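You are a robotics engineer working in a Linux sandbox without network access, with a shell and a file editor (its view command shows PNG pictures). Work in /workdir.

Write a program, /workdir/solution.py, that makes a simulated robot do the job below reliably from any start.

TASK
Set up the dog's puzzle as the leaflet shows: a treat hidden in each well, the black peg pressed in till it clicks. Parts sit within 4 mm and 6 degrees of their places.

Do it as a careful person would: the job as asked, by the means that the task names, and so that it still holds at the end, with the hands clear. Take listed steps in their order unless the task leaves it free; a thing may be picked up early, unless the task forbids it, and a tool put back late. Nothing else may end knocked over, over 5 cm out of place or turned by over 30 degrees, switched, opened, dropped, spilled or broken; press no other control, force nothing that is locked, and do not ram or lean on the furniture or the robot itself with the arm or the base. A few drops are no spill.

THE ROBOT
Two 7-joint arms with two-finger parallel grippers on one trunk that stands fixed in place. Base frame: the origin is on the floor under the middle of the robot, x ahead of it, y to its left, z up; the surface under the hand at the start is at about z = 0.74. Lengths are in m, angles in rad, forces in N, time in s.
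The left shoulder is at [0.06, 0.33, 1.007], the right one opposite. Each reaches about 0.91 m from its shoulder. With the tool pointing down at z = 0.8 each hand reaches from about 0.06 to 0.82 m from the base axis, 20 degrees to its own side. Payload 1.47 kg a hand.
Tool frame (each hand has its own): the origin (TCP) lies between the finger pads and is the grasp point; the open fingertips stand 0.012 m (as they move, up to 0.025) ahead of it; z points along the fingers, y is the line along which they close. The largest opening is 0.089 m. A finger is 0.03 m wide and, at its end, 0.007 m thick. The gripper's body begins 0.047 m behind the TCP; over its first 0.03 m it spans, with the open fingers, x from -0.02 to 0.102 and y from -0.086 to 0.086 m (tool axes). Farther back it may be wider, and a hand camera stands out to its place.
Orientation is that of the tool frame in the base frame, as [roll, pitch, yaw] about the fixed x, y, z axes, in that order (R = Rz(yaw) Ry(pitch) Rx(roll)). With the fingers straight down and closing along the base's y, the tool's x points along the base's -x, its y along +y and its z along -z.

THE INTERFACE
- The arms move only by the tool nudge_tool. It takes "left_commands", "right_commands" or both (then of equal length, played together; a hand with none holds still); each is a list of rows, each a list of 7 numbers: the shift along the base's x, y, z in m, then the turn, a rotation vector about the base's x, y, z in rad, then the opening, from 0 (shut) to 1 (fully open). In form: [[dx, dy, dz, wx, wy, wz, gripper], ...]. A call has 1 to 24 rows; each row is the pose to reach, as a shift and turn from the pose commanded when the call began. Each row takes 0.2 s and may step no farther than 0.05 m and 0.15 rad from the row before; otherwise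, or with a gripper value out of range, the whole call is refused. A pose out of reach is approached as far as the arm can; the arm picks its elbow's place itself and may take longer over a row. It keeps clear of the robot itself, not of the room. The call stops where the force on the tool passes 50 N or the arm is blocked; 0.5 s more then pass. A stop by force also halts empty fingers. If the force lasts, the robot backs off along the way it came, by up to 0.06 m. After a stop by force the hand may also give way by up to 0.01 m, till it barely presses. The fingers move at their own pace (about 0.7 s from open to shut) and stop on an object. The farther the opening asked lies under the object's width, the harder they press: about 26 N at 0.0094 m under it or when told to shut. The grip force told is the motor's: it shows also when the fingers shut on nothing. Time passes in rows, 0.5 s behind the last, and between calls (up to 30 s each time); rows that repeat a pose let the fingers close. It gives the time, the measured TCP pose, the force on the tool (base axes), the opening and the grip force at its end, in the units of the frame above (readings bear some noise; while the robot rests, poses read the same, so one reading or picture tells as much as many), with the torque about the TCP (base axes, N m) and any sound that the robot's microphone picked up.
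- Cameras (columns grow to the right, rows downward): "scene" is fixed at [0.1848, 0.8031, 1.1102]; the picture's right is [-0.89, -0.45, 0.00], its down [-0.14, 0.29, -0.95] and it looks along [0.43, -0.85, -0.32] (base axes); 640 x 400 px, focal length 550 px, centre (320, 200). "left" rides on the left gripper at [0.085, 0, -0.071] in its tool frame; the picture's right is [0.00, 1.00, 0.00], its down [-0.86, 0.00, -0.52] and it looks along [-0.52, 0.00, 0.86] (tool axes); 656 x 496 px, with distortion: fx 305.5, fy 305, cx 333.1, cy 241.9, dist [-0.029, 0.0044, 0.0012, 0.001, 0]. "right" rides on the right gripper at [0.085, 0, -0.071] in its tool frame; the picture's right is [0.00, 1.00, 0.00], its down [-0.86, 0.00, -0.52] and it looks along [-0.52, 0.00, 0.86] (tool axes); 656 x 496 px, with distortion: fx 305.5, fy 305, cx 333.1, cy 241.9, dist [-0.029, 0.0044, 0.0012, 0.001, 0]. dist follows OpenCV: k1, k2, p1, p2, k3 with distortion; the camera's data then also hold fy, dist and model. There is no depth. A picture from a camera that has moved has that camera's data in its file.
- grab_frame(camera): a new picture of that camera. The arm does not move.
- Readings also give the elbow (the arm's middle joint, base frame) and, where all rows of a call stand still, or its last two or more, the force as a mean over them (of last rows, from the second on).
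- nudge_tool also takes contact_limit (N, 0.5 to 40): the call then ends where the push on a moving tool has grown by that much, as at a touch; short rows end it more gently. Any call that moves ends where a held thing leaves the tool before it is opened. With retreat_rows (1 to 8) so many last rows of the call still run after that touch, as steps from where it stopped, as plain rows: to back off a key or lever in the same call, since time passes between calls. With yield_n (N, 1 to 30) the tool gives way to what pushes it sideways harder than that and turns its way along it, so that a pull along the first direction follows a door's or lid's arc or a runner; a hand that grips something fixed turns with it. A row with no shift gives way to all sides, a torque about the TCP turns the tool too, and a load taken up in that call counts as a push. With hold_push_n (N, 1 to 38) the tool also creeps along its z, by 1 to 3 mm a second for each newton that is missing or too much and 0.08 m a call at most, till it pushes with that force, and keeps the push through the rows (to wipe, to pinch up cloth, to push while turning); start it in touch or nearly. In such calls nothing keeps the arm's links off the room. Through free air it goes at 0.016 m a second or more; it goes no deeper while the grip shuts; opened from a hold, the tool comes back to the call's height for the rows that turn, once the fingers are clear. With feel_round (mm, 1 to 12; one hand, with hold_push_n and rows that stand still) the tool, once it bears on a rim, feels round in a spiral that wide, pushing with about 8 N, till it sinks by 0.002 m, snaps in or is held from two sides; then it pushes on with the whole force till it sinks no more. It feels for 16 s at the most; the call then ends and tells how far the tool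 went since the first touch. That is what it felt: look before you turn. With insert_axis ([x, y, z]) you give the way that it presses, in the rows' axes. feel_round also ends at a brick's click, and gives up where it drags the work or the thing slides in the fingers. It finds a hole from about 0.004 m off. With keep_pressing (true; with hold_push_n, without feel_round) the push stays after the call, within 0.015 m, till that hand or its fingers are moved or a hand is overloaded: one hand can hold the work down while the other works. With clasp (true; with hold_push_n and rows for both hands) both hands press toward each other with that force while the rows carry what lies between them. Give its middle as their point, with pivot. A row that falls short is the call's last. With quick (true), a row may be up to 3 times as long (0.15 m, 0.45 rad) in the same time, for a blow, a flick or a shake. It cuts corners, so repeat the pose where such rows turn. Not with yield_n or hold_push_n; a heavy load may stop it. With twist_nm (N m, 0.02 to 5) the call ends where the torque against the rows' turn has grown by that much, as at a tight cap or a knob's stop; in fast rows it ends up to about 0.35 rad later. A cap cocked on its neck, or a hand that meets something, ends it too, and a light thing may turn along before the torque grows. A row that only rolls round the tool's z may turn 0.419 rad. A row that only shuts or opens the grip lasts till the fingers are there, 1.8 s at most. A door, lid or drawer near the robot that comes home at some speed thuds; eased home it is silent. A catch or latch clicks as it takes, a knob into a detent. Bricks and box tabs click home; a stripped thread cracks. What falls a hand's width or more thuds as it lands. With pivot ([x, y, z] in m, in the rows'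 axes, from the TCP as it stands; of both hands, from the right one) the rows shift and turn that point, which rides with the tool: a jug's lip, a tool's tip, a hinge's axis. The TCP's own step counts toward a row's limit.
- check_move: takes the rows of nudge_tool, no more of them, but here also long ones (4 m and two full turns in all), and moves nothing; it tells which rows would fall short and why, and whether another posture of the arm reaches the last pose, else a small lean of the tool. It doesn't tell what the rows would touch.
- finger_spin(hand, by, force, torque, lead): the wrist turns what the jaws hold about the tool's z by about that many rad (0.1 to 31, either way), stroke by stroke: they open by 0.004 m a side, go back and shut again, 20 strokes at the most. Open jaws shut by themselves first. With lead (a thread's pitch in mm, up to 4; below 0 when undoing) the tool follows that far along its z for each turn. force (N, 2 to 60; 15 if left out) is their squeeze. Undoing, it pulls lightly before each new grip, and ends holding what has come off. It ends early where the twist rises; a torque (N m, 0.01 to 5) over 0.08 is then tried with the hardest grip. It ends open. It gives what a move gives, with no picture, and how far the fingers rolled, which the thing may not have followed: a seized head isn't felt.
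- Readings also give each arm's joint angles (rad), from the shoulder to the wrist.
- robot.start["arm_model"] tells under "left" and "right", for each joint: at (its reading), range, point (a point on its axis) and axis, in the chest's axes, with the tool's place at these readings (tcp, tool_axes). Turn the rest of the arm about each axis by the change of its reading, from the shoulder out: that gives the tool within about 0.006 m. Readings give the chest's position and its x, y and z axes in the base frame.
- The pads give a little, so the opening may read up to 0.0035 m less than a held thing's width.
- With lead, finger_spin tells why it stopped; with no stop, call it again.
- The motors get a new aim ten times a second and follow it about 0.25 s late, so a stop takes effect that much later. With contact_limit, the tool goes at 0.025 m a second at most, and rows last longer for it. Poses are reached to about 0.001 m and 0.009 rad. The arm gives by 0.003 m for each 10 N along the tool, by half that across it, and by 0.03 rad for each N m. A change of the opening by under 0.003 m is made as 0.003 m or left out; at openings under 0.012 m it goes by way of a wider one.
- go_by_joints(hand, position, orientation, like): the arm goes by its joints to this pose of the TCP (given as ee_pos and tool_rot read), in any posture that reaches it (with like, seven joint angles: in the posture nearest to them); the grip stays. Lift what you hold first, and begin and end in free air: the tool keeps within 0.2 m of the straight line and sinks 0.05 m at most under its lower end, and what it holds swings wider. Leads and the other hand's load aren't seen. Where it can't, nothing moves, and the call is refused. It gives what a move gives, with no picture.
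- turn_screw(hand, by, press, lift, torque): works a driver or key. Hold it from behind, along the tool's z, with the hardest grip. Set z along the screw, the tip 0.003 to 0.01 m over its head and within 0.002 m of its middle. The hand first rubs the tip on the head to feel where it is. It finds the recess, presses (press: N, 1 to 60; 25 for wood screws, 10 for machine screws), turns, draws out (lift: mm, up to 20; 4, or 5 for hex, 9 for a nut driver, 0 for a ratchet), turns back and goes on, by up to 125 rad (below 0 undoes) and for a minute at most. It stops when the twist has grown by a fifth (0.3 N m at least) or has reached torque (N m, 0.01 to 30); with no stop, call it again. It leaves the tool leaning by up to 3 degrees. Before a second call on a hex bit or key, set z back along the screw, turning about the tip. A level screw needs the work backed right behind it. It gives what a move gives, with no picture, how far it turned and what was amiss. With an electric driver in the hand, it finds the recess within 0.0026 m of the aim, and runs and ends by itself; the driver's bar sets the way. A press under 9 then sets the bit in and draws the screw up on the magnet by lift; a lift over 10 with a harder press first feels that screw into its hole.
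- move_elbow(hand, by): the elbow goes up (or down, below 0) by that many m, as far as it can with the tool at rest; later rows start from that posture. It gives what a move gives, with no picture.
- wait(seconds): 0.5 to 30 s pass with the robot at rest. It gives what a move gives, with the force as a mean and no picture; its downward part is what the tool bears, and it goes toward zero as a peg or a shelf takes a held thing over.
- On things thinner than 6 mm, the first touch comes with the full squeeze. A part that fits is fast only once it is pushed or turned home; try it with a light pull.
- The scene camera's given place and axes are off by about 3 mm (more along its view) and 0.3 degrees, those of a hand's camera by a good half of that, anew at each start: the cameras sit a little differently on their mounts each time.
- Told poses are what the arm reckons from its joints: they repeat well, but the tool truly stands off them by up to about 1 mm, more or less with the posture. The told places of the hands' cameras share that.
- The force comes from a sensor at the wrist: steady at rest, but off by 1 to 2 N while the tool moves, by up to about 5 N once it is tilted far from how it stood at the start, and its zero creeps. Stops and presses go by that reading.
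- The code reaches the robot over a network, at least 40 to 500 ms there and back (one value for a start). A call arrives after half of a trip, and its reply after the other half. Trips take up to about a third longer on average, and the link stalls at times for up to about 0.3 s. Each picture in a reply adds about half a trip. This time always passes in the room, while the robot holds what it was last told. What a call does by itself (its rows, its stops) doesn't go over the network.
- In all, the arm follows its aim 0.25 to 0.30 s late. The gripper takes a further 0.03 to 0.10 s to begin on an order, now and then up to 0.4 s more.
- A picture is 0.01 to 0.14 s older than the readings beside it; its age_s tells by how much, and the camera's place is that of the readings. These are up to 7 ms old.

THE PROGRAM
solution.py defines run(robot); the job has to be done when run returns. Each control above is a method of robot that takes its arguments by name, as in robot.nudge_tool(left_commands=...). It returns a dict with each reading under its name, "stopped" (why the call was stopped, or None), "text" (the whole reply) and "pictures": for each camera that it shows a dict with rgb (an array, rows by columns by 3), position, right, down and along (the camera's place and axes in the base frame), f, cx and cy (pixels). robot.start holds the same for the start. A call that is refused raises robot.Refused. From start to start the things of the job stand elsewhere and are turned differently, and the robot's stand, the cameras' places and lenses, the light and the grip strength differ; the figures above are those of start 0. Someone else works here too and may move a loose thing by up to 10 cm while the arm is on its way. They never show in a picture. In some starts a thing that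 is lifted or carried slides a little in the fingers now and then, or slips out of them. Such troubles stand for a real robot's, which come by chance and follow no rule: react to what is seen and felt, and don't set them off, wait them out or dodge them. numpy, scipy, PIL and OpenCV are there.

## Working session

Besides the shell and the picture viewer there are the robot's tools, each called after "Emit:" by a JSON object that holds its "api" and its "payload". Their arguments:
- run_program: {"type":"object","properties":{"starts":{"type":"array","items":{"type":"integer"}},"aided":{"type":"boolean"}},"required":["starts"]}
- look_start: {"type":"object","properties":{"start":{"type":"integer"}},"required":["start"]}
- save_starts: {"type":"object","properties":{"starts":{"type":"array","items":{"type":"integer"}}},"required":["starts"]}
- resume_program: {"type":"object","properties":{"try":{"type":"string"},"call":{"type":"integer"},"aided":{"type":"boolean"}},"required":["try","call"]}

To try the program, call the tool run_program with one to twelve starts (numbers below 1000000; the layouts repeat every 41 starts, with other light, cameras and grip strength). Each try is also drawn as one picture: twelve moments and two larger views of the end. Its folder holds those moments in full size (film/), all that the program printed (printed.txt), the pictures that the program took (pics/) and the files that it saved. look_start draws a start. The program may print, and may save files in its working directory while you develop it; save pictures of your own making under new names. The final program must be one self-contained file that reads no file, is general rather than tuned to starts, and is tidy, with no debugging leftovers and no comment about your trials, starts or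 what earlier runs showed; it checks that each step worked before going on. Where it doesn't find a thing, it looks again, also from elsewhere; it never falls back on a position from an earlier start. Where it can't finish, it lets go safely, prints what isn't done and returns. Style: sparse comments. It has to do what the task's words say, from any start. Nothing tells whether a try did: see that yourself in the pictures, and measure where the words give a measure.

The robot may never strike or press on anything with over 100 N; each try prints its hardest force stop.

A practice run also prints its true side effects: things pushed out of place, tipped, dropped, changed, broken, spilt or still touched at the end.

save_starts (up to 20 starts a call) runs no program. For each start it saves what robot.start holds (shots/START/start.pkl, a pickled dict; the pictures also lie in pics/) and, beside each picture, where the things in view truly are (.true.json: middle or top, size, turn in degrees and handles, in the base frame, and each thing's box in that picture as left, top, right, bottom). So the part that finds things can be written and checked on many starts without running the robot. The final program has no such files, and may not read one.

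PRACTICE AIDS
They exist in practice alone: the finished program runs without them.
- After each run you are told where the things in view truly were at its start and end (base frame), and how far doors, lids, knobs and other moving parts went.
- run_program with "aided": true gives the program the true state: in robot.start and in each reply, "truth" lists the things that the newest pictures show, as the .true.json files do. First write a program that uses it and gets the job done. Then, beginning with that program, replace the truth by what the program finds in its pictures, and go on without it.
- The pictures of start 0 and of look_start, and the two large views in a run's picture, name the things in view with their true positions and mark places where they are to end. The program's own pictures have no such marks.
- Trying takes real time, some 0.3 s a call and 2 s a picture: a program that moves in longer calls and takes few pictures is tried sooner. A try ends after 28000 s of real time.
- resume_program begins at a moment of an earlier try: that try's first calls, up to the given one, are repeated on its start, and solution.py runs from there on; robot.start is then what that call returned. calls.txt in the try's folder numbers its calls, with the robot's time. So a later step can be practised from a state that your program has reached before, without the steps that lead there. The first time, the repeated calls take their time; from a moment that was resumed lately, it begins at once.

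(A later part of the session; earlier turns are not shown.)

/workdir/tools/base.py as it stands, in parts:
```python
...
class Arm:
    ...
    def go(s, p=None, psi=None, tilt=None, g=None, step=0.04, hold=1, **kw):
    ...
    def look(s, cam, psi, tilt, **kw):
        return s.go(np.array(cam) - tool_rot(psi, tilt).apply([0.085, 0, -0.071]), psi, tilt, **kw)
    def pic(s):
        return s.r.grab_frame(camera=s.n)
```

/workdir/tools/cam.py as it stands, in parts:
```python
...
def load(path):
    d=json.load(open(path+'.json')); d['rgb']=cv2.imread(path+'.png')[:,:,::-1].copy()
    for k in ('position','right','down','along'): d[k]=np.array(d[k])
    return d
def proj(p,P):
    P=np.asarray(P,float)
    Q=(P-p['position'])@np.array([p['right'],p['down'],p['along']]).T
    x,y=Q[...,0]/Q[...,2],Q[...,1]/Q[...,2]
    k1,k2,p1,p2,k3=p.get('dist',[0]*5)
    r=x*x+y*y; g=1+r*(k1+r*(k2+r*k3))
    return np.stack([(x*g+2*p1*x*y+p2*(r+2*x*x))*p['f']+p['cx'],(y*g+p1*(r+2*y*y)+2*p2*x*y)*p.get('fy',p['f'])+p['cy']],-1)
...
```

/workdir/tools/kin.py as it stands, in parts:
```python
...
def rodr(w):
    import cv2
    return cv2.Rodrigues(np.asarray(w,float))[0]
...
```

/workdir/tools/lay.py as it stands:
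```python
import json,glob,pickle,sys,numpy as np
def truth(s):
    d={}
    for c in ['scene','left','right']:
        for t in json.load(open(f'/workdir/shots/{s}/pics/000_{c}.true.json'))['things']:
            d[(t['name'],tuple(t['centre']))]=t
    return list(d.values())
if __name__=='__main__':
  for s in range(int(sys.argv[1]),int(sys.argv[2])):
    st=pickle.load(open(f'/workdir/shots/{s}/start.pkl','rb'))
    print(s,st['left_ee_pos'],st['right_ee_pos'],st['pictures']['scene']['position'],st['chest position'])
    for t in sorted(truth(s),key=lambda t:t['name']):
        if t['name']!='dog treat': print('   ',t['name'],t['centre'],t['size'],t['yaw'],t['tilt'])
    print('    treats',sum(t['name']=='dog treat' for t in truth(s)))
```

View /workdir/view/a.png

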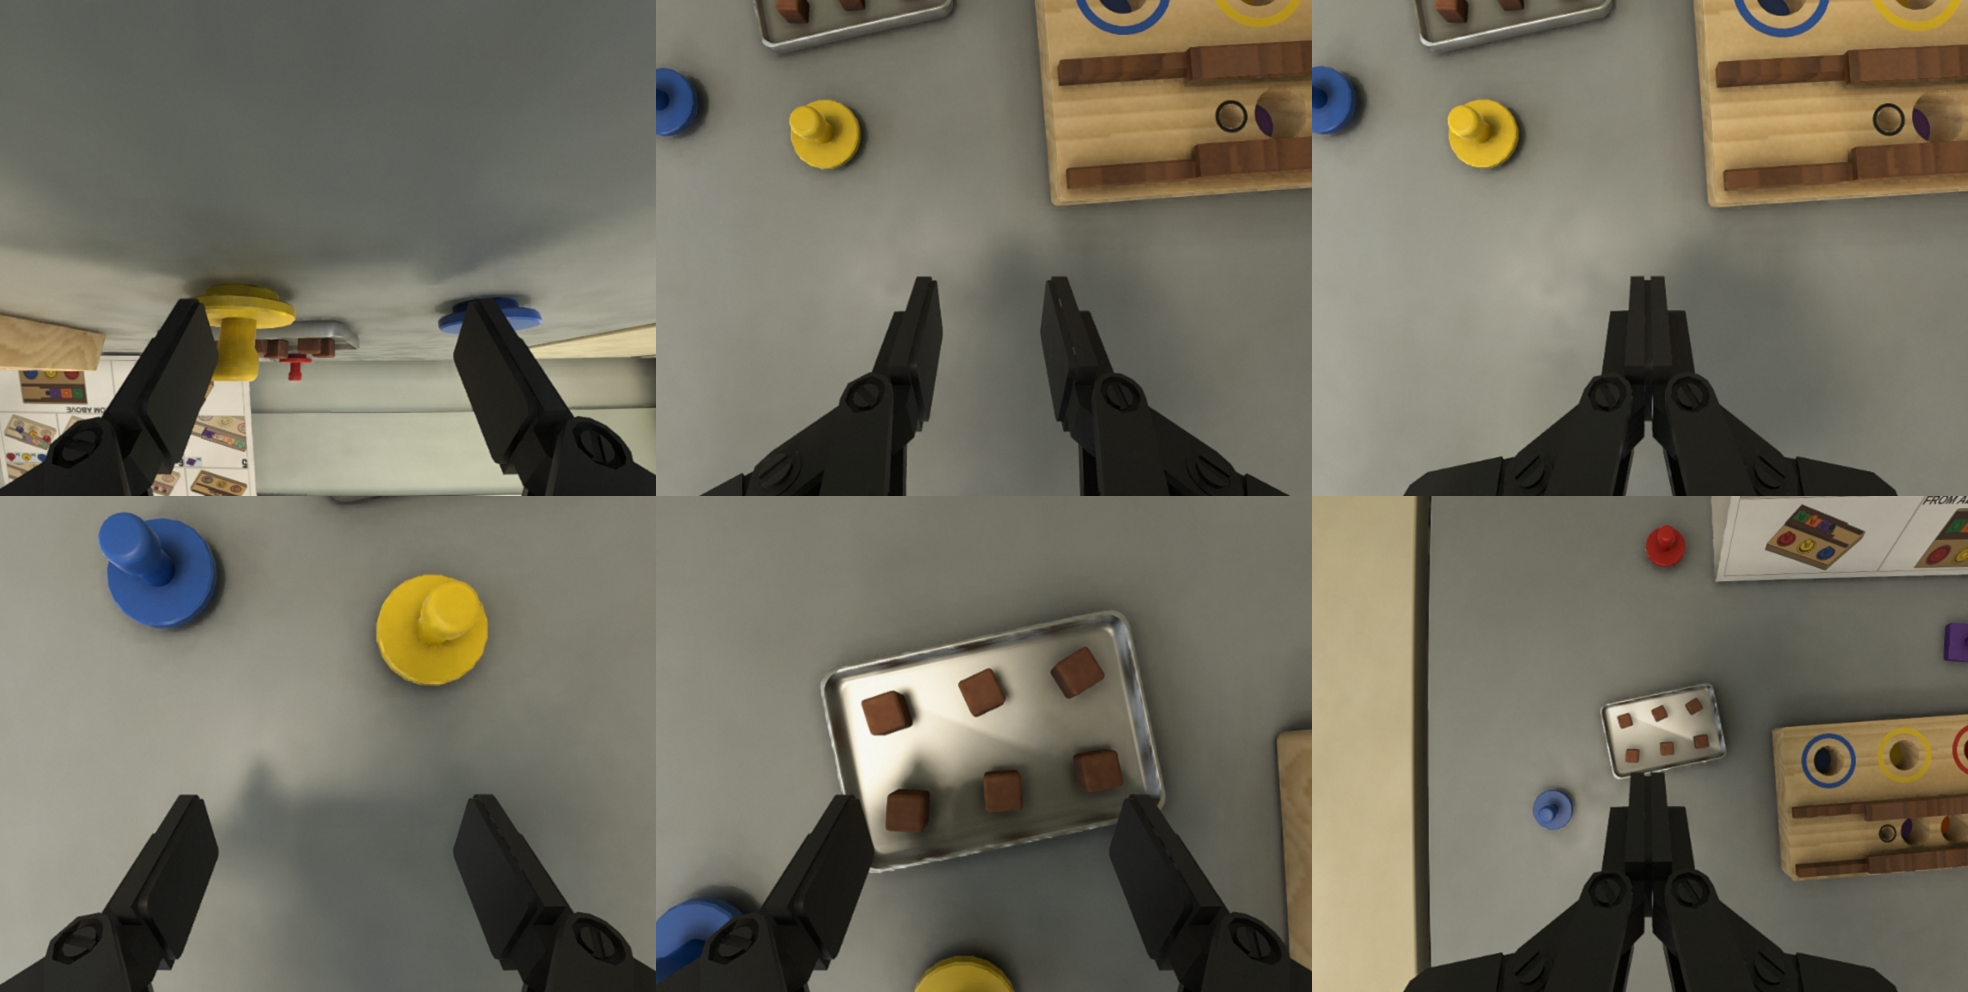

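```bash
cd /workdir; cat tools/base.py > solution.py; cat >> solution.py <<'E'

def run(robot):
    L, R = Arm(robot, 'left'), Arm(robot, 'right')
    pi = np.pi
    R.go([0.4, -0.4, 0.9], pi/2, 0)
    R.go([0.42, -0.4, 0.86], pi/2, -0.55)
    R.look([0.42, -0.31, 0.787], pi/2, -0.55); R.pic()
    R.go(R.p + [0, 0, 0.1])
    R.go([0.56, -0.482, 0.88], pi/2, -0.55)
    R.go([0.5, -0.482, 0.88], 2.6, -0.55)
    R.look([0.485, -0.435, 0.787], 2.6, -0.55); R.pic()
    R.go(R.p + [0, 0, 0.1])
    R.go([0.42, -0.401, 0.88], 1.41, 0)
    R.go([0.42, -0.401, 0.79], 1.41, 0); R.pic()
    R.go([0.42, -0.401, 0.79], -0.16, 0); R.pic()
    R.go([0.56, -0.482, 0.85], 0, 0.)
    R.go([0.56, -0.482, 0.79], -0.26, 0.); R.pic()
    R.go([0.56, -0.482, 0.79], 1.3, 0.); R.pic()
    R.go([0.56, -0.482, 0.86], 1.3, 0.)
    R.go([0.707, -0.323, 0.86], 1.3, 0.2)
    R.look([0.707, -0.3, 0.89], 1.3, 0.3); R.pic()
    R.go([0.5, -0.07, 0.88], 1.64, 0.)
    R.go([0.504, 0.05, 0.815], 1.64, 0.); R.pic()
    R.go([0.504, 0.05, 0.83], 1.64, -0.55); R.pic()
    R.go([0.504, 0.03, 0.80], 1.64, -0.55); R.pic()
    R.go([0.504, 0.0, 0.88], 1.64, 0.)
    R.look([0.504, -0.045, 0.93], 1.64, 0.5); R.pic()
    R.go([0.5, -0.3, 1.0], 0.5, 0.)
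    R.go([0.6, -0.3, 1.05], 0.2, 0.3, g=0); R.pic()
    print(robot.check_move(right_commands=[[0.1, 0, -0.2, 0, 0, 0, 1], [0.5, 0, -0.2, 0, 0, 0, 1]]))
    L.go([0.4, 0.3, 0.9], -1.5, 0)
    L.go([0.33, 0.5, 0.9], -1.1, 0); robot.grab_frame(camera='scene')
    L.go([0.33, 0.5, 0.9], -1.1, 0, g=0.3, hold=4); robot.grab_frame(camera='scene')
    L.go([0.33, 0.5, 0.9], 0.47, 0, g=0.3, hold=4); robot.grab_frame(camera='scene')
E
```

```text
(no output)
```

Emit:
{"api": "run_program", "payload": {"starts": [0], "aided": true}}

```text
start 0: the program crashed; ended at 46 s after 30 calls; force stops 0; side effects: none; picture: runs/005_start0/film.png
truly, at the start (base frame, m): puzzle board middle [0.549, -0.071, 0.763], turned 94.0 degrees; dog treat middle [0.597, 0.268, 0.752], turned -93.0 degrees; dog treat middle [0.606, 0.224, 0.752], turned -86.0 degrees; dog treat middle [0.615, 0.18, 0.752], turned -79.0 degrees; dog treat middle [0.642, 0.278, 0.752], turned -72.0 degrees; dog treat middle [0.651, 0.234, 0.752], turned -65.0 degrees; dog treat middle [0.66, 0.189, 0.752], turned -58.0 degrees; blue lid middle [0.527, 0.372, 0.759], turned 87.0 degrees; red lid middle [0.87, 0.225, 0.759], turned 50.0 degrees; yellow lid middle [0.447, 0.288, 0.759], turned -166.0 degrees; orange slider middle [0.604, -0.293, 0.757], turned -94.0 degrees; purple slider middle [0.747, -0.179, 0.757], turned 176.0 degrees; green slider middle [0.42, -0.401, 0.757], turned 81.0 degrees; locking peg middle [0.56, -0.482, 0.75], turned -106.0 degrees; treat dish middle [0.628, 0.229, 0.746], turned -78.0 degrees; peg block middle [0.707, -0.323, 0.749], turned -90.0 degrees
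truly, at the end (base frame, m): puzzle board middle [0.549, -0.071, 0.763], turned 94.0 degrees; dog treat middle [0.597, 0.268, 0.752], turned -93.0 degrees; dog treat middle [0.606, 0.224, 0.752], turned -86.0 degrees; dog treat middle [0.615, 0.18, 0.752], turned -79.0 degrees; dog treat middle [0.642, 0.278, 0.752], turned -72.0 degrees; dog treat middle [0.651, 0.234, 0.752], turned -65.0 degrees; dog treat middle [0.66, 0.189, 0.752], turned -58.0 degrees; blue lid middle [0.527, 0.372, 0.759], turned 87.0 degrees; red lid middle [0.87, 0.225, 0.759], turned 50.0 degrees; yellow lid middle [0.447, 0.288, 0.759], turned -166.0 degrees; orange slider middle [0.604, -0.293, 0.757], turned -94.0 degrees; purple slider middle [0.747, -0.179, 0.757], turned 176.0 degrees; green slider middle [0.42, -0.401, 0.757], turned 81.0 degrees; locking peg middle [0.56, -0.482, 0.75], turned -106.0 degrees; treat dish middle [0.628, 0.229, 0.746], turned -78.0 degrees; leaflet middle [0.931, -0.047, 0.873], turned -88.0 degrees
0.1, 0.1, 0.3] op 0.0888 0.1 None q [ 0.061  0.339 -0.38   1.986  0.161  0.846 -0.408] el [0.2039, -0.3411, 1.267] t 27.5
right [ 0.56  -0.482  0.79 ] -0.26 0.0 err [-0.6  0.  -0.4] [ 0.001 -0.002  0.   ] F [0.1, 0.3, 0.2] op 0.0888 0.3 None q [ 0.096  0.463 -0.41   2.023  0.279  0.707 -0.23 ] el [0.2351, -0.3341, 1.2481] t 28.8
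right [ 0.56  -0.482  0.79 ] 1.3 0.0 err [0.5 0.  0.4] [-0.005 -0.     0.   ] F [-0.1, 0.1, 0.1] op 0.0888 0.0 None q [-0.185  0.429 -0.112  2.026  0.065  0.688 -1.637] el [0.2249, -0.3669, 1.252] t 32.5
right [ 0.56  -0.482  0.86 ] 1.3 0.0 err [-0.3 -0.1  0.3] [ 0.003  0.003 -0.001] F [0.0, 0.2, 0.1] op 0.0888 0.0 None q [-0.187  0.302 -0.115  1.979  0.047  0.866 -1.627] el [0.193, -0.3609, 1.271] t 34.1
right [ 0.707 -0.323  0.86 ] 1.3 0.2 err [ 0.1  0.5 -0.4] [ 0.    -0.004  0.001] F [0.0, 0.1, 0.6] op 0.0888 0.0 None q [-0.047  0.672  0.     1.422  0.23   1.011 -1.468] el [0.283, -0.341, 1.2039] t 36.4
right [ 0.6909 -0.358   0.7971] 1.3 0.3 err [-0.3 -0.8 -0.8] [-0.002 -0.001  0.002] F [0.1, -0.1, 0.4] op 0.0888 0.1 None q [-0.176  0.716  0.059  1.55   0.339  0.862 -1.655] el [0.289, -0.3682, 1.1939] t 37.7
right [ 0.5  -0.07  0.88] 1.64 0.0 err [0.3 0.6 0.8] [-0.     0.004 -0.005] F [0.0, 0.1, 0.3] op 0.0888 0.0 None q [ 0.368  0.239  0.175  2.004 -0.051  0.906 -1.065] el [0.1679, -0.278, 1.279] t 40.9
right [0.504 0.05  0.815] 1.64 0.0 err [-0.1 -0.2 -0.3] [-0.     0.002  0.004] F [0.0, 0.2, 0.4] op 0.0888 0.0 None q [ 0.536  0.567  0.201  1.728 -0.141  0.862 -0.845] el [0.2269, -0.219, 1.227] t 42.7
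right [0.504 0.05  0.83 ] 1.64 -0.55 err [ 0.4  0.  -7.6] [ 0.271  0.02  -0.004] F [-0.2, 0.2, -0.1] op 0.0888 0.2 None q [ 0.094  1.023  1.094  1.412 -1.019  1.52  -0.354] el [0.3172, -0.2591, 1.139] t 45.4
Traceback (most recent call last):
  File "solution.py", line 61, in run
    R.go([0.504, 0.03, 0.80], 1.64, -0.55); R.pic()
    ~~~~^^^^^^^^^^^^^^^^^^^^^^^^^^^^^^^^^^
  File "solution.py", line 27, in go
    out = s.r.nudge_tool(**{s.n + '_commands': rows}, **kw)
Refused: row 1 steps farther than a row can; nothing moved
```

```bash
cd /workdir; ls runs/005_start0/pics/*.png | xargs -n1 basename | tr '\n' ' '; python3 - <<'E'
import cv2,numpy as np,glob
f=sorted(glob.glob('/workdir/runs/005_start0/pics/0*right.png'))[1:]
def L(n,y0=150,y1=400,x0=200,x1=460,s=2.4): return cv2.resize(cv2.imread(n)[y0:y1,x0:x1],None,fx=s,fy=s,interpolation=cv2.INTER_CUBIC)
cv2.imwrite('/workdir/view/a.png',np.vstack([np.hstack([L(n) for n in f[:3]]),np.hstack([L(n) for n in f[4:7]])]))
E
```

```text
000_left.png 000_right.png 000_scene.png 005_right.png 011_right.png 016_right.png 019_right.png 022_right.png 025_right.png 030_right.png 033_right.png 036_right.png 
```

View /workdir/view/a.png

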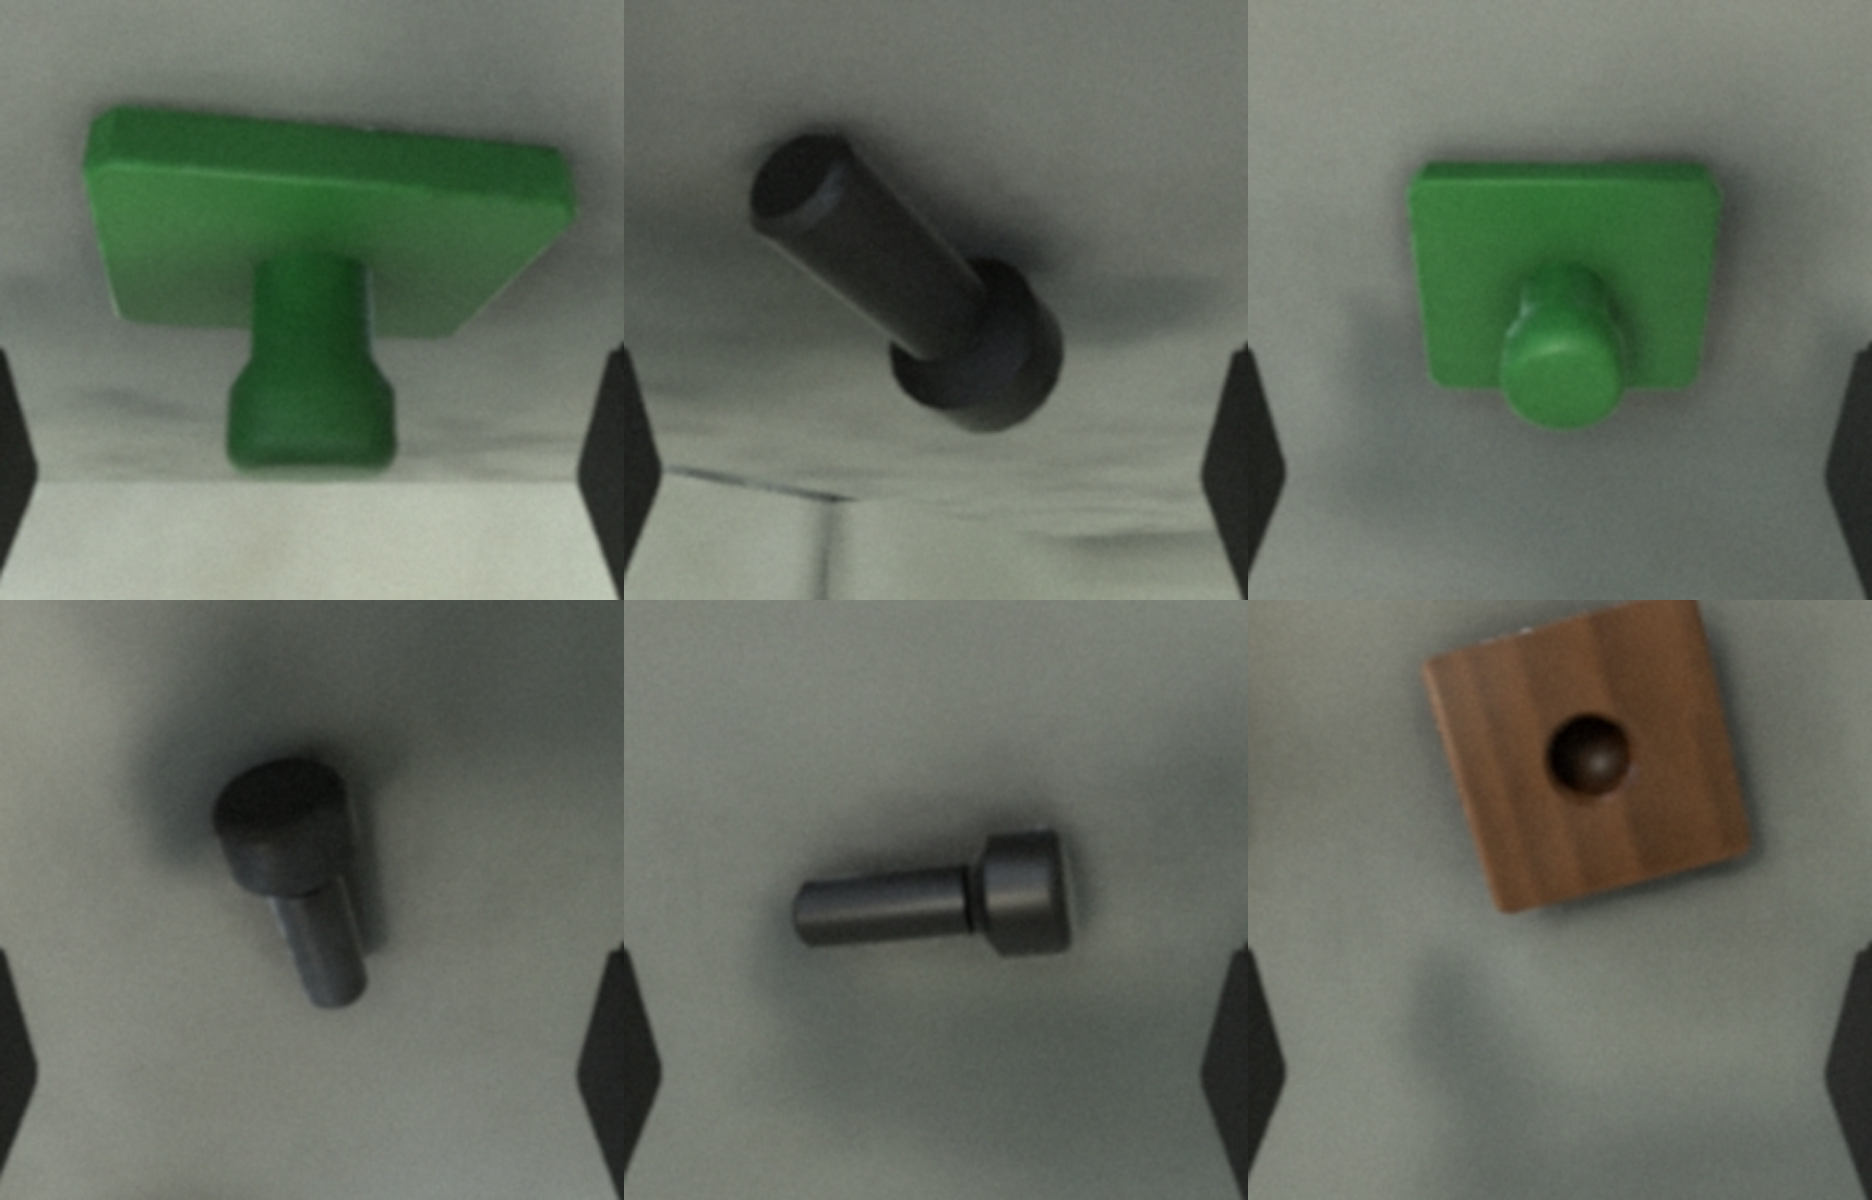

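View /workdir/view/b.png

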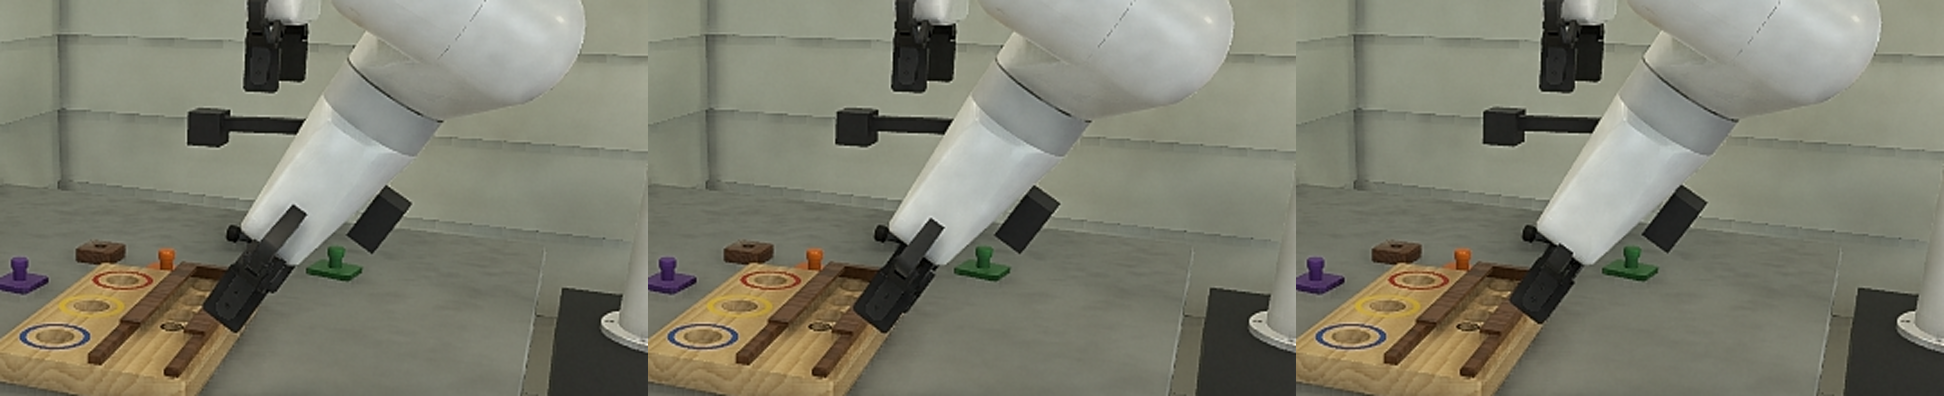

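```bash
cd /workdir; cat > tools/shapefit.py <<'E'
import sys; sys.path.insert(0,'/workdir/tools')
from cam import *
from kin import rodr
from scipy.optimize import least_squares
from scipy.ndimage import map_coordinates
def lathe(*rz,n=48):
    a=np.arange(n)*2*np.pi/n
    return np.vstack([np.c_[r*np.cos(a),r*np.sin(a),np.full(n,z)] for r,z in rz])/1000
def slab(hx,hy,r,z0,z1,cx=0,cy=0):
    a=np.linspace(0,np.pi/2,6);P=[]
    for k,(sx,sy) in enumerate([(1,1),(-1,1),(-1,-1),(1,-1)]):
        P.append(np.c_[cx+sx*(hx-r)+r*np.cos(a+k*np.pi/2),cy+sy*(hy-r)+r*np.sin(a+k*np.pi/2)])
    P=np.vstack(P); return np.vstack([np.c_[P,np.full(len(P),z)] for z in (z0,z1)])/1000
def sdf(pic,pieces,pts):
    D=[]
    for P in pieces:
        uv=proj(pic,P); h=uv[cv2.convexHull(uv.astype(np.float32),returnPoints=False).ravel()]
        e=np.roll(h,-1,0)-h; n=np.c_[e[:,1],-e[:,0]]; l=np.linalg.norm(n,axis=1); k=l>1e-3; n=n[k]/l[k,None]; h=h[k]
        D.append((pts@n.T-(h*n).sum(1)).max(1))
    return np.min(D,0)
def edge(pic,chan,seed,lum=False):
    im=cv2.GaussianBlur(pic['rgb'].astype(np.float32),(0,0),.8); c=chan(im)
    m=(c>0).astype(np.uint8); m=cv2.morphologyEx(m,cv2.MORPH_OPEN,np.ones((5,5)))
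    cs,_=cv2.findContours(m,0,1); k=[q for q in cs if cv2.pointPolygonTest(q,tuple(map(float,seed)),False)>=0][0][:,0].astype(float)
    t=np.roll(k,-3,0)-np.roll(k,3,0); n=np.c_[-t[:,1],t[:,0]]; n/=np.linalg.norm(n,axis=1)[:,None]+1e-9
    ts=np.arange(-3,3.01,.25); S=k[:,None]+n[:,None]*ts[None,:,None]
    pr=map_coordinates(c,[S[...,1],S[...,0]],order=3); g=np.abs(np.gradient(pr,axis=1))
    return k+n*ts[g.argmax(1)][:,None]
def fit(views,shape,x0,names,poses,chan,out):
    E=[edge(p,chan,proj(p,np.array(poses[i][:3])+[0,0,0.008])) for p,i in views]
    ns=len(x0)
    def pieces(x,j):
        i=views[j][1]; q=np.array(poses[i],float); d=x[ns+3*j:ns+3*j+3]; e=x[ns+3*len(views)+2*i:][:2]
        R=rodr([0,0,q[3]+e[0]/50])@rodr([0,q[4]+e[1]/50*(q[4]!=0),0])
        return [P@R.T+q[:3]+d/1000 for P in shape(*x[:ns])]
    def f(x): return np.concatenate([sdf(p,pieces(x,j),E[j]) for j,(p,i) in enumerate(views)]+[x[ns:]*.7,(x[:ns]-x0)*.2])
    r=least_squares(f,np.r_[x0,np.zeros(3*len(views)+2*len(poses))],loss='soft_l1',f_scale=.5,diff_step=None,x_scale=1,jac='3-point',max_nfev=60)
    print(dict(zip(names.split(),np.round(r.x[:ns],1).tolist())),np.round(r.x[ns:],1),np.median(np.abs(r.fun)))
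    ims=[]
    for j,(p,i) in enumerate(views):
        c=E[j].mean(0); h=np.ptp(E[j],axis=0).max()*.62; s=400/(2*h); M=np.array([[s,0,200-s*c[0]],[0,s,200-s*c[1]]])
        im=cv2.warpAffine(p['rgb'][:,:,::-1],M,(400,400),flags=cv2.INTER_CUBIC)
        for P in pieces(r.x,j): cv2.polylines(im,[cv2.convexHull(((proj(p,P)*s+M[:,2])*8).astype(np.int32))],True,(255,255,255),1,cv2.LINE_AA,3)
        ims.append(im)
    out.append(np.hstack((ims+[ims[0]*0]*4)[:4]))
if __name__=='__main__':
  out=[]; R='/workdir/runs/'
  L=lambda r,n:load(f'{R}{r}_start0/pics/{n}')
  fit([(L('005',n+'_right'),0) for n in ['005','016','019']]+[(L('003','037_right'),0)],
    lambda hx,hy,cr,t,rs,z1,rh,z2,z3,rt,H:[slab(hx,hy,cr,0,t),lathe((rs,t),(rs,z1)),lathe((rs,z1),(rh,z2),(rh,z3),(rt,H))],
    np.array([25,28,4,8,7.5,21,10,25,32,8.5,34.]),'hx hy cr t rs z1 rh z2 z3 rt H',[[0.42,-0.401,0.74,np.radians(81),0]],lambda m:m[...,1]-(m[...,0]+m[...,2])/2-14,out)
  ye=lambda m:(m[...,0]+m[...,1])/2-m[...,2]*1.3-22
  fit([(L('003','040_left'),0),(L('003','044_left'),0),(L('004','003_left'),1),(L('004','031_left'),1)],
    lambda rp,zp,rd,zd,rs,z1,rh,z2,z3,rt,H:[lathe((rp,0),(rp,zp)),lathe((rd,zp),(rd,zd)),lathe((rs,zd),(rs,z1)),lathe((rs,z1),(rh,z2),(rh,z3),(rt,H))],
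    np.array([16.5,6,26,12,8,25,11,29,37,9,39.]),'rp zp rd zd rs z1 rh z2 z3 rt H',[[0.447,0.288,0.74,0,0],[0.498,0.243,0.74,0,0]],ye,out)
  fit([(L('005',n+'_right'),0) for n in ['011','022','025']]+[(L('003','035_right'),0)],
    lambda r0,z0,rs,z1,rh,z2,z3,rt,H:[lathe((r0,-26),(rs,z0-26),(rs,z1-26)),lathe((rs,z1-26),(rh,z2-26),(rh,z3-26),(rt,H-26))],
    np.array([5.5,2,7,35,12,39,51,11,52.]),'r0 z0 rs z1 rh z2 z3 rt H',[[0.56,-0.482,0.75,np.radians(-14),np.radians(83)]],lambda m:66-m.mean(2),out)
  cv2.imwrite('/workdir/view/a.png',np.vstack(out))
E
python3 tools/shapefit.py
```

```text
{'hx': 24.8, 'hy': 27.8, 'cr': 4.5, 't': 6.9, 'rs': 7.6, 'z1': 19.2, 'rh': 10.0, 'z2': 23.5, 'z3': 31.6, 'rt': 8.8, 'H': 33.0} [-1.1  0.3 -0.  -1.2  0.7 -0.2  1.3  2.2 -0.4 -0.6 -2.  -1.2 -0.5  0. ] 0.22177974188184635
{'rp': 16.5, 'zp': 7.8, 'rd': 26.4, 'zd': 12.8, 'rs': 8.1, 'z1': 26.0, 'rh': 10.5, 'z2': 29.7, 'z3': 38.0, 'rt': 9.0, 'H': 39.9} [ 0.7  1.3  0.7 -0.1  1.3  1.3  1.4  0.4  1.6  2.3 -1.2  0.4  0.6 -0.
 -1.9  0. ] 0.24630749171399202Traceback (most recent call last):
  File "/workdir/tools/shapefit.py", line 56, in <module>
    fit([(L('005',n+'_right'),0) for n in ['011','022','025']]+[(L('003','035_right'),0)],
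    ~~~^^^^^^^^^^^^^^^^^^^^^^^^^^^^^^^^^^^^^^^^^^^^^^^^^^^^^^^^^^^^^^^^^^^^^^^^^^^^^^^^^^^
      lambda r0,z0,rs,z1,rh,z2,z3,rt,H:[lathe((r0,-26),(rs,z0-26),(rs,z1-26)),lathe((rs,z1-26),(rh,z2-26),(rh,z3-26),(rt,H-26))],
      ^^^^^^^^^^^^^^^^^^^^^^^^^^^^^^^^^^^^^^^^^^^^^^^^^^^^^^^^^^^^^^^^^^^^^^^^^^^^^^^^^^^^^^^^^^^^^^^^^^^^^^^^^^^^^^^^^^^^^^^^^^^
      np.array([5.5,2,7,35,12,39,51,11,52.]),'r0 z0 rs z1 rh z2 z3 rt H',[[0.56,-0.482,0.75,np.radians(-14),np.radians(83)]],lambda m:66-m.mean(2),out)
      ^^^^^^^^^^^^^^^^^^^^^^^^^^^^^^^^^^^^^^^^^^^^^^^^^^^^^^^^^^^^^^^^^^^^^^^^^^^^^^^^^^^^^^^^^^^^^^^^^^^^^^^^^^^^^^^^^^^^^^^^^^^^^^^^^^^^^^^^^^^^^^^^^
  File "/workdir/tools/shapefit.py", line 30, in fit
    E=[edge(p,chan,proj(p,np.array(poses[i][:3])+[0,0,0.008])) for p,i in views]
       ~~~~^^^^^^^^^^^^^^^^^^^^^^^^^^^^^^^^^^^^^^^^^^^^^^^^^^^
  File "/workdir/tools/shapefit.py", line 24, in edge
    cs,_=cv2.findContours(m,0,1); k=[q for q in cs if cv2.pointPolygonTest(q,tuple(map(float,seed)),False)>=0][0][:,0].astype(float)
                                    ~~~~~~~~~~~~~~~~~~~~~~~~~~~~~~~~~~~~~~~~~~~~~~~~~~~~~~~~~~~~~~~~~~~~~~~~~~^^^
IndexError: list index out of range
```

View /workdir/view/a.png

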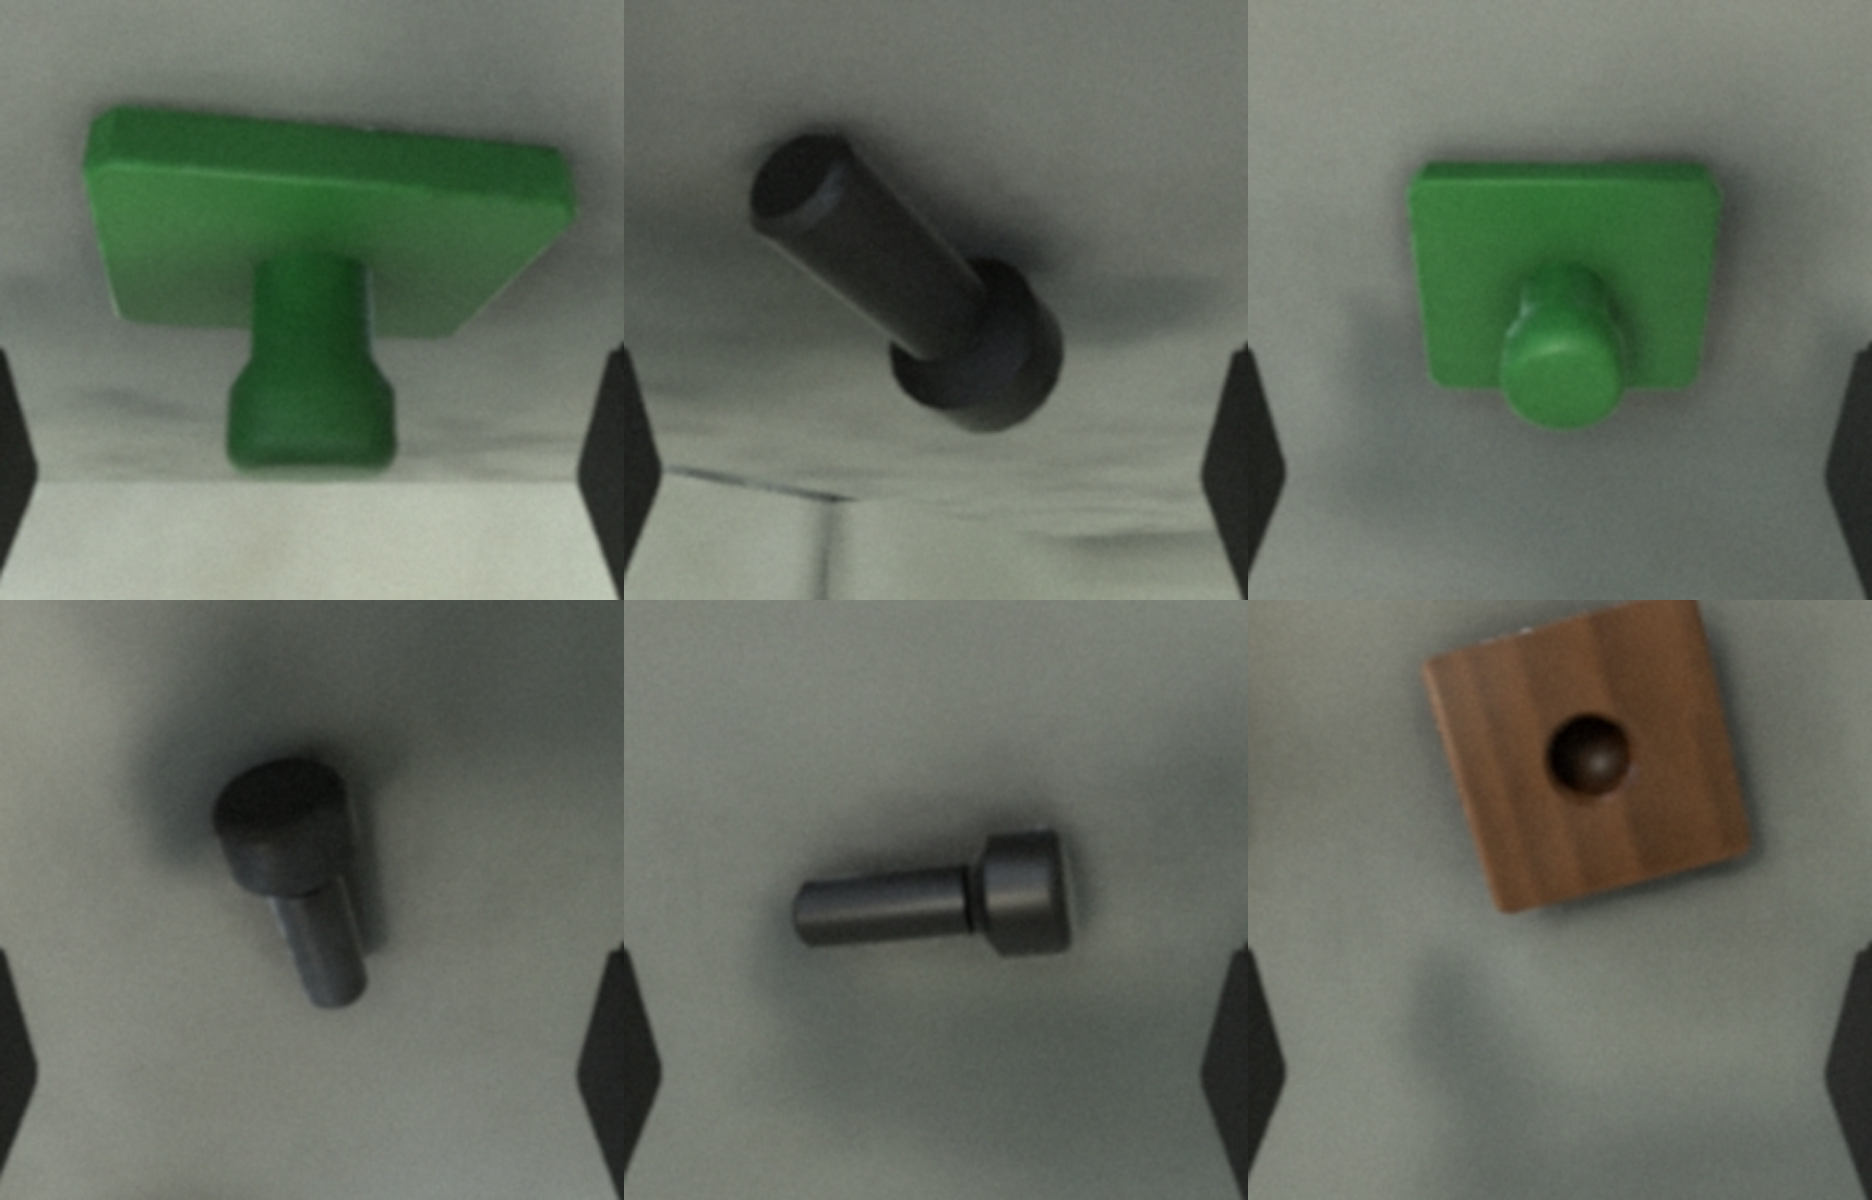

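```bash
cd /workdir; python3 - <<'E'
import sys; sys.path.insert(0,'tools')
import shapefit as S
from shapefit import *
def edge(pic,chan,seed):
    im=cv2.GaussianBlur(pic['rgb'].astype(np.float32).mean(2),(0,0),.8)
    c=np.log(im+15)
    bg=cv2.morphologyEx(im,cv2.MORPH_CLOSE,np.ones((91,91)))
    m=((im<bg*.6)&(im<80)).astype(np.uint8); m=cv2.morphologyEx(m,cv2.MORPH_CLOSE,np.ones((9,9)))
    cs,_=cv2.findContours(m,0,1); k=max(cs,key=lambda q:cv2.pointPolygonTest(q,tuple(map(float,seed)),True))[:,0].astype(float)
    t=np.roll(k,-5,0)-np.roll(k,5,0); n=np.c_[-t[:,1],t[:,0]]; n/=np.linalg.norm(n,axis=1)[:,None]+1e-9
    ts=np.arange(-9,4.01,.25); P=k[:,None]+n[:,None]*ts[None,:,None]
    pr=map_coordinates(im,[P[...,1],P[...,0]],order=3); g=np.gradient(pr,axis=1)
    return k+n*ts[g.argmax(1)][:,None]
S.edge=edge
out=[];L=lambda r,n:load(f'/workdir/runs/{r}_start0/pics/{n}')
fit([(L('005',n+'_right'),0) for n in ['011','022','025']]+[(L('003','035_right'),0)],
    lambda r0,z0,rs,z1,rh,z2,z3,rt,H:[lathe((r0,-26),(rs,z0-26),(rs,z1-26)),lathe((rs,z1-26),(rh,z2-26),(rh,z3-26),(rt,H-26))],
    np.array([5.5,2,6.5,35,12,39,51,11,52.]),'r0 z0 rs z1 rh z2 z3 rt H',[[0.56,-0.482,0.75,np.radians(-14),np.radians(83)]],None,out)
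# colour statistics
from lay import truth
SH={'lid':[lathe((26,7),(26,12)),lathe((10,28),(10,38))],'slider':[slab(25,28,4,0,7),lathe((10,24),(10,33))],'dog':[slab(8.5,8.5,1,0,16)],'peg block':[slab(25,25,2,0,18)]}
st={}
for s in range(20):
  for c in ('left','right'):
    p=load(f'shots/{s}/pics/000_{c}'); im=cv2.GaussianBlur(p['rgb'].astype(np.float32),(0,0),.8)
    top=im[20:230].reshape(-1,3); h=cv2.cvtColor(top[None]/255,cv2.COLOR_RGB2HSV)[0]
    Z=ray(p,np.mgrid[0:656:8,0:240:8].reshape(2,-1).T); X=p['position']+Z*((0.74-p['position'][2])/Z[:,2:]); ok=(X[:,0]>.22)&(abs(X[:,1])<.52)
    uv=np.mgrid[0:656:8,0:240:8].reshape(2,-1).T[ok]; w=np.median(im[uv[:,1],uv[:,0]],0)
    st.setdefault('table',[]).append(np.r_[w[0]/w[1],w[2]/w[1],w[1]])
    hsv=cv2.cvtColor(im/w*.45,cv2.COLOR_RGB2HSV); hsv[...,2]/=.45; hsv[...,0]=(hsv[...,0]+30)%360-30
    def add(n,m):
        m=cv2.erode(m,np.ones((3,3)))>0; m[290:,:235]=0; m[290:,425:]=0; m[440:]=0
        if m.sum()>15: st.setdefault(n,[]).append(np.median(hsv[m],0))
    for t in truth(s):
        R=rodr([0,0,np.radians(t['yaw'])]); o=np.r_[t['centre'][:2],t['foot_top_z'][0]]
        def mask(ps):
            m=np.zeros((496,656),np.uint8)
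            for P in ps:
                uv=proj(p,P@R.T+o)
                if abs(uv).max()<1000: cv2.fillConvexPoly(m,cv2.convexHull(uv.round().astype(np.int32)),1)
            return m
        if t['centre'][1]>.58 or abs(t['centre'][1]-p['position'][1])>.45: continue
        for k,ps in SH.items():
            if k in t['name']: add(t['name'],mask(ps))
        if 'board' in t['name']:
            add('wood',mask([slab(35,20,1,30,30,105,45)])); add('rail',mask([slab(100,9,1,46,46,-45,76)]))
            for n,x in (('r',-96),('y',0),('b',96)): add('ring'+n,mask([lathe((34,30))+[x/1000,-.05,0]])-mask([lathe((27,30))+[x/1000,-.05,0]]))
np.set_printoptions(precision=2,suppress=True,linewidth=200)
for k,v in st.items(): print(k,len(v),np.percentile(v,[0,10,50,90,100],axis=0).T.tolist().__repr__()[:0],*np.percentile(v,[0,10,50,90,100],axis=0).T)
cv2.imwrite('/workdir/view/a.png',np.vstack(out))
E
```

```text
{'r0': 5.2, 'z0': 3.1, 'rs': 7.3, 'z1': 33.5, 'rh': 13.6, 'z2': 38.8, 'z3': 50.2, 'rt': 11.2, 'H': 50.1} [ 1.2 -3.1 -2.8  0.9  0.8 -1.9 -0.9 -2.2 -5.5 -0.7 -5.7 11.1 10.2  1.5] 1.7734872917565383
table 40  [0.9  0.98 1.02 1.06 1.09] [0.84 0.88 0.91 0.97 1.02] [ 98.33 108.06 121.41 141.41 153.55]
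wood 33  [33.09 34.02 35.06 35.72 37.36] [0.28 0.36 0.39 0.42 0.44] [1.12 1.22 1.33 1.52 1.61]
rail 31  [ 9.44 20.88 22.15 23.29 23.82] [0.17 0.47 0.49 0.52 0.54] [0.5  0.62 0.72 0.82 1.04]
ringr 34  [ 3.8   4.85  9.83 14.59 27.87] [0.44 0.55 0.66 0.71 0.77] [0.82 0.98 1.18 1.32 1.41]
ringy 34  [37.22 44.09 45.82 47.79 49.29] [0.43 0.62 0.67 0.72 0.78] [1.25 1.39 1.52 1.64 1.75]
ringb 30  [ 33.77 223.73 225.89 234.27 244.08] [0.19 0.21 0.36 0.5  0.57] [0.9  0.95 1.05 1.26 1.36]
dog treat 103  [14.31 16.55 18.42 19.47 20.83] [0.28 0.41 0.48 0.5  0.59] [0.24 0.62 0.75 0.83 0.93]
blue lid 24  [220.16 220.95 221.43 221.73 222.13] [0.62 0.66 0.67 0.71 0.72] [0.76 0.9  0.98 1.05 1.18]
red lid 20  [0.48 0.74 1.82 2.57 2.74] [0.63 0.71 0.74 0.77 0.79] [0.93 0.98 1.03 1.16 1.23]
yellow lid 20  [46.47 46.63 47.21 48.39 49.09] [0.72 0.72 0.78 0.83 0.84] [1.09 1.25 1.41 1.54 1.56]
orange slider 31  [22.17 22.64 23.27 23.91 24.71] [0.78 0.79 0.81 0.83 0.83] [0.94 0.99 1.3  1.36 1.59]
purple slider 34  [259.07 263.5  265.8  268.21 269.84] [0.51 0.52 0.54 0.56 0.56] [0.65 0.67 0.78 0.93 1.05]
green slider 36  [122.56 122.88 124.42 128.93 132.29] [0.47 0.48 0.5  0.51 0.53] [0.48 0.53 0.67 0.77 0.82]
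peg block 10  [21.84 21.86 22.4  23.03 23.12] [0.45 0.46 0.5  0.52 0.52] [0.57 0.61 0.67 0.7  0.71]
```

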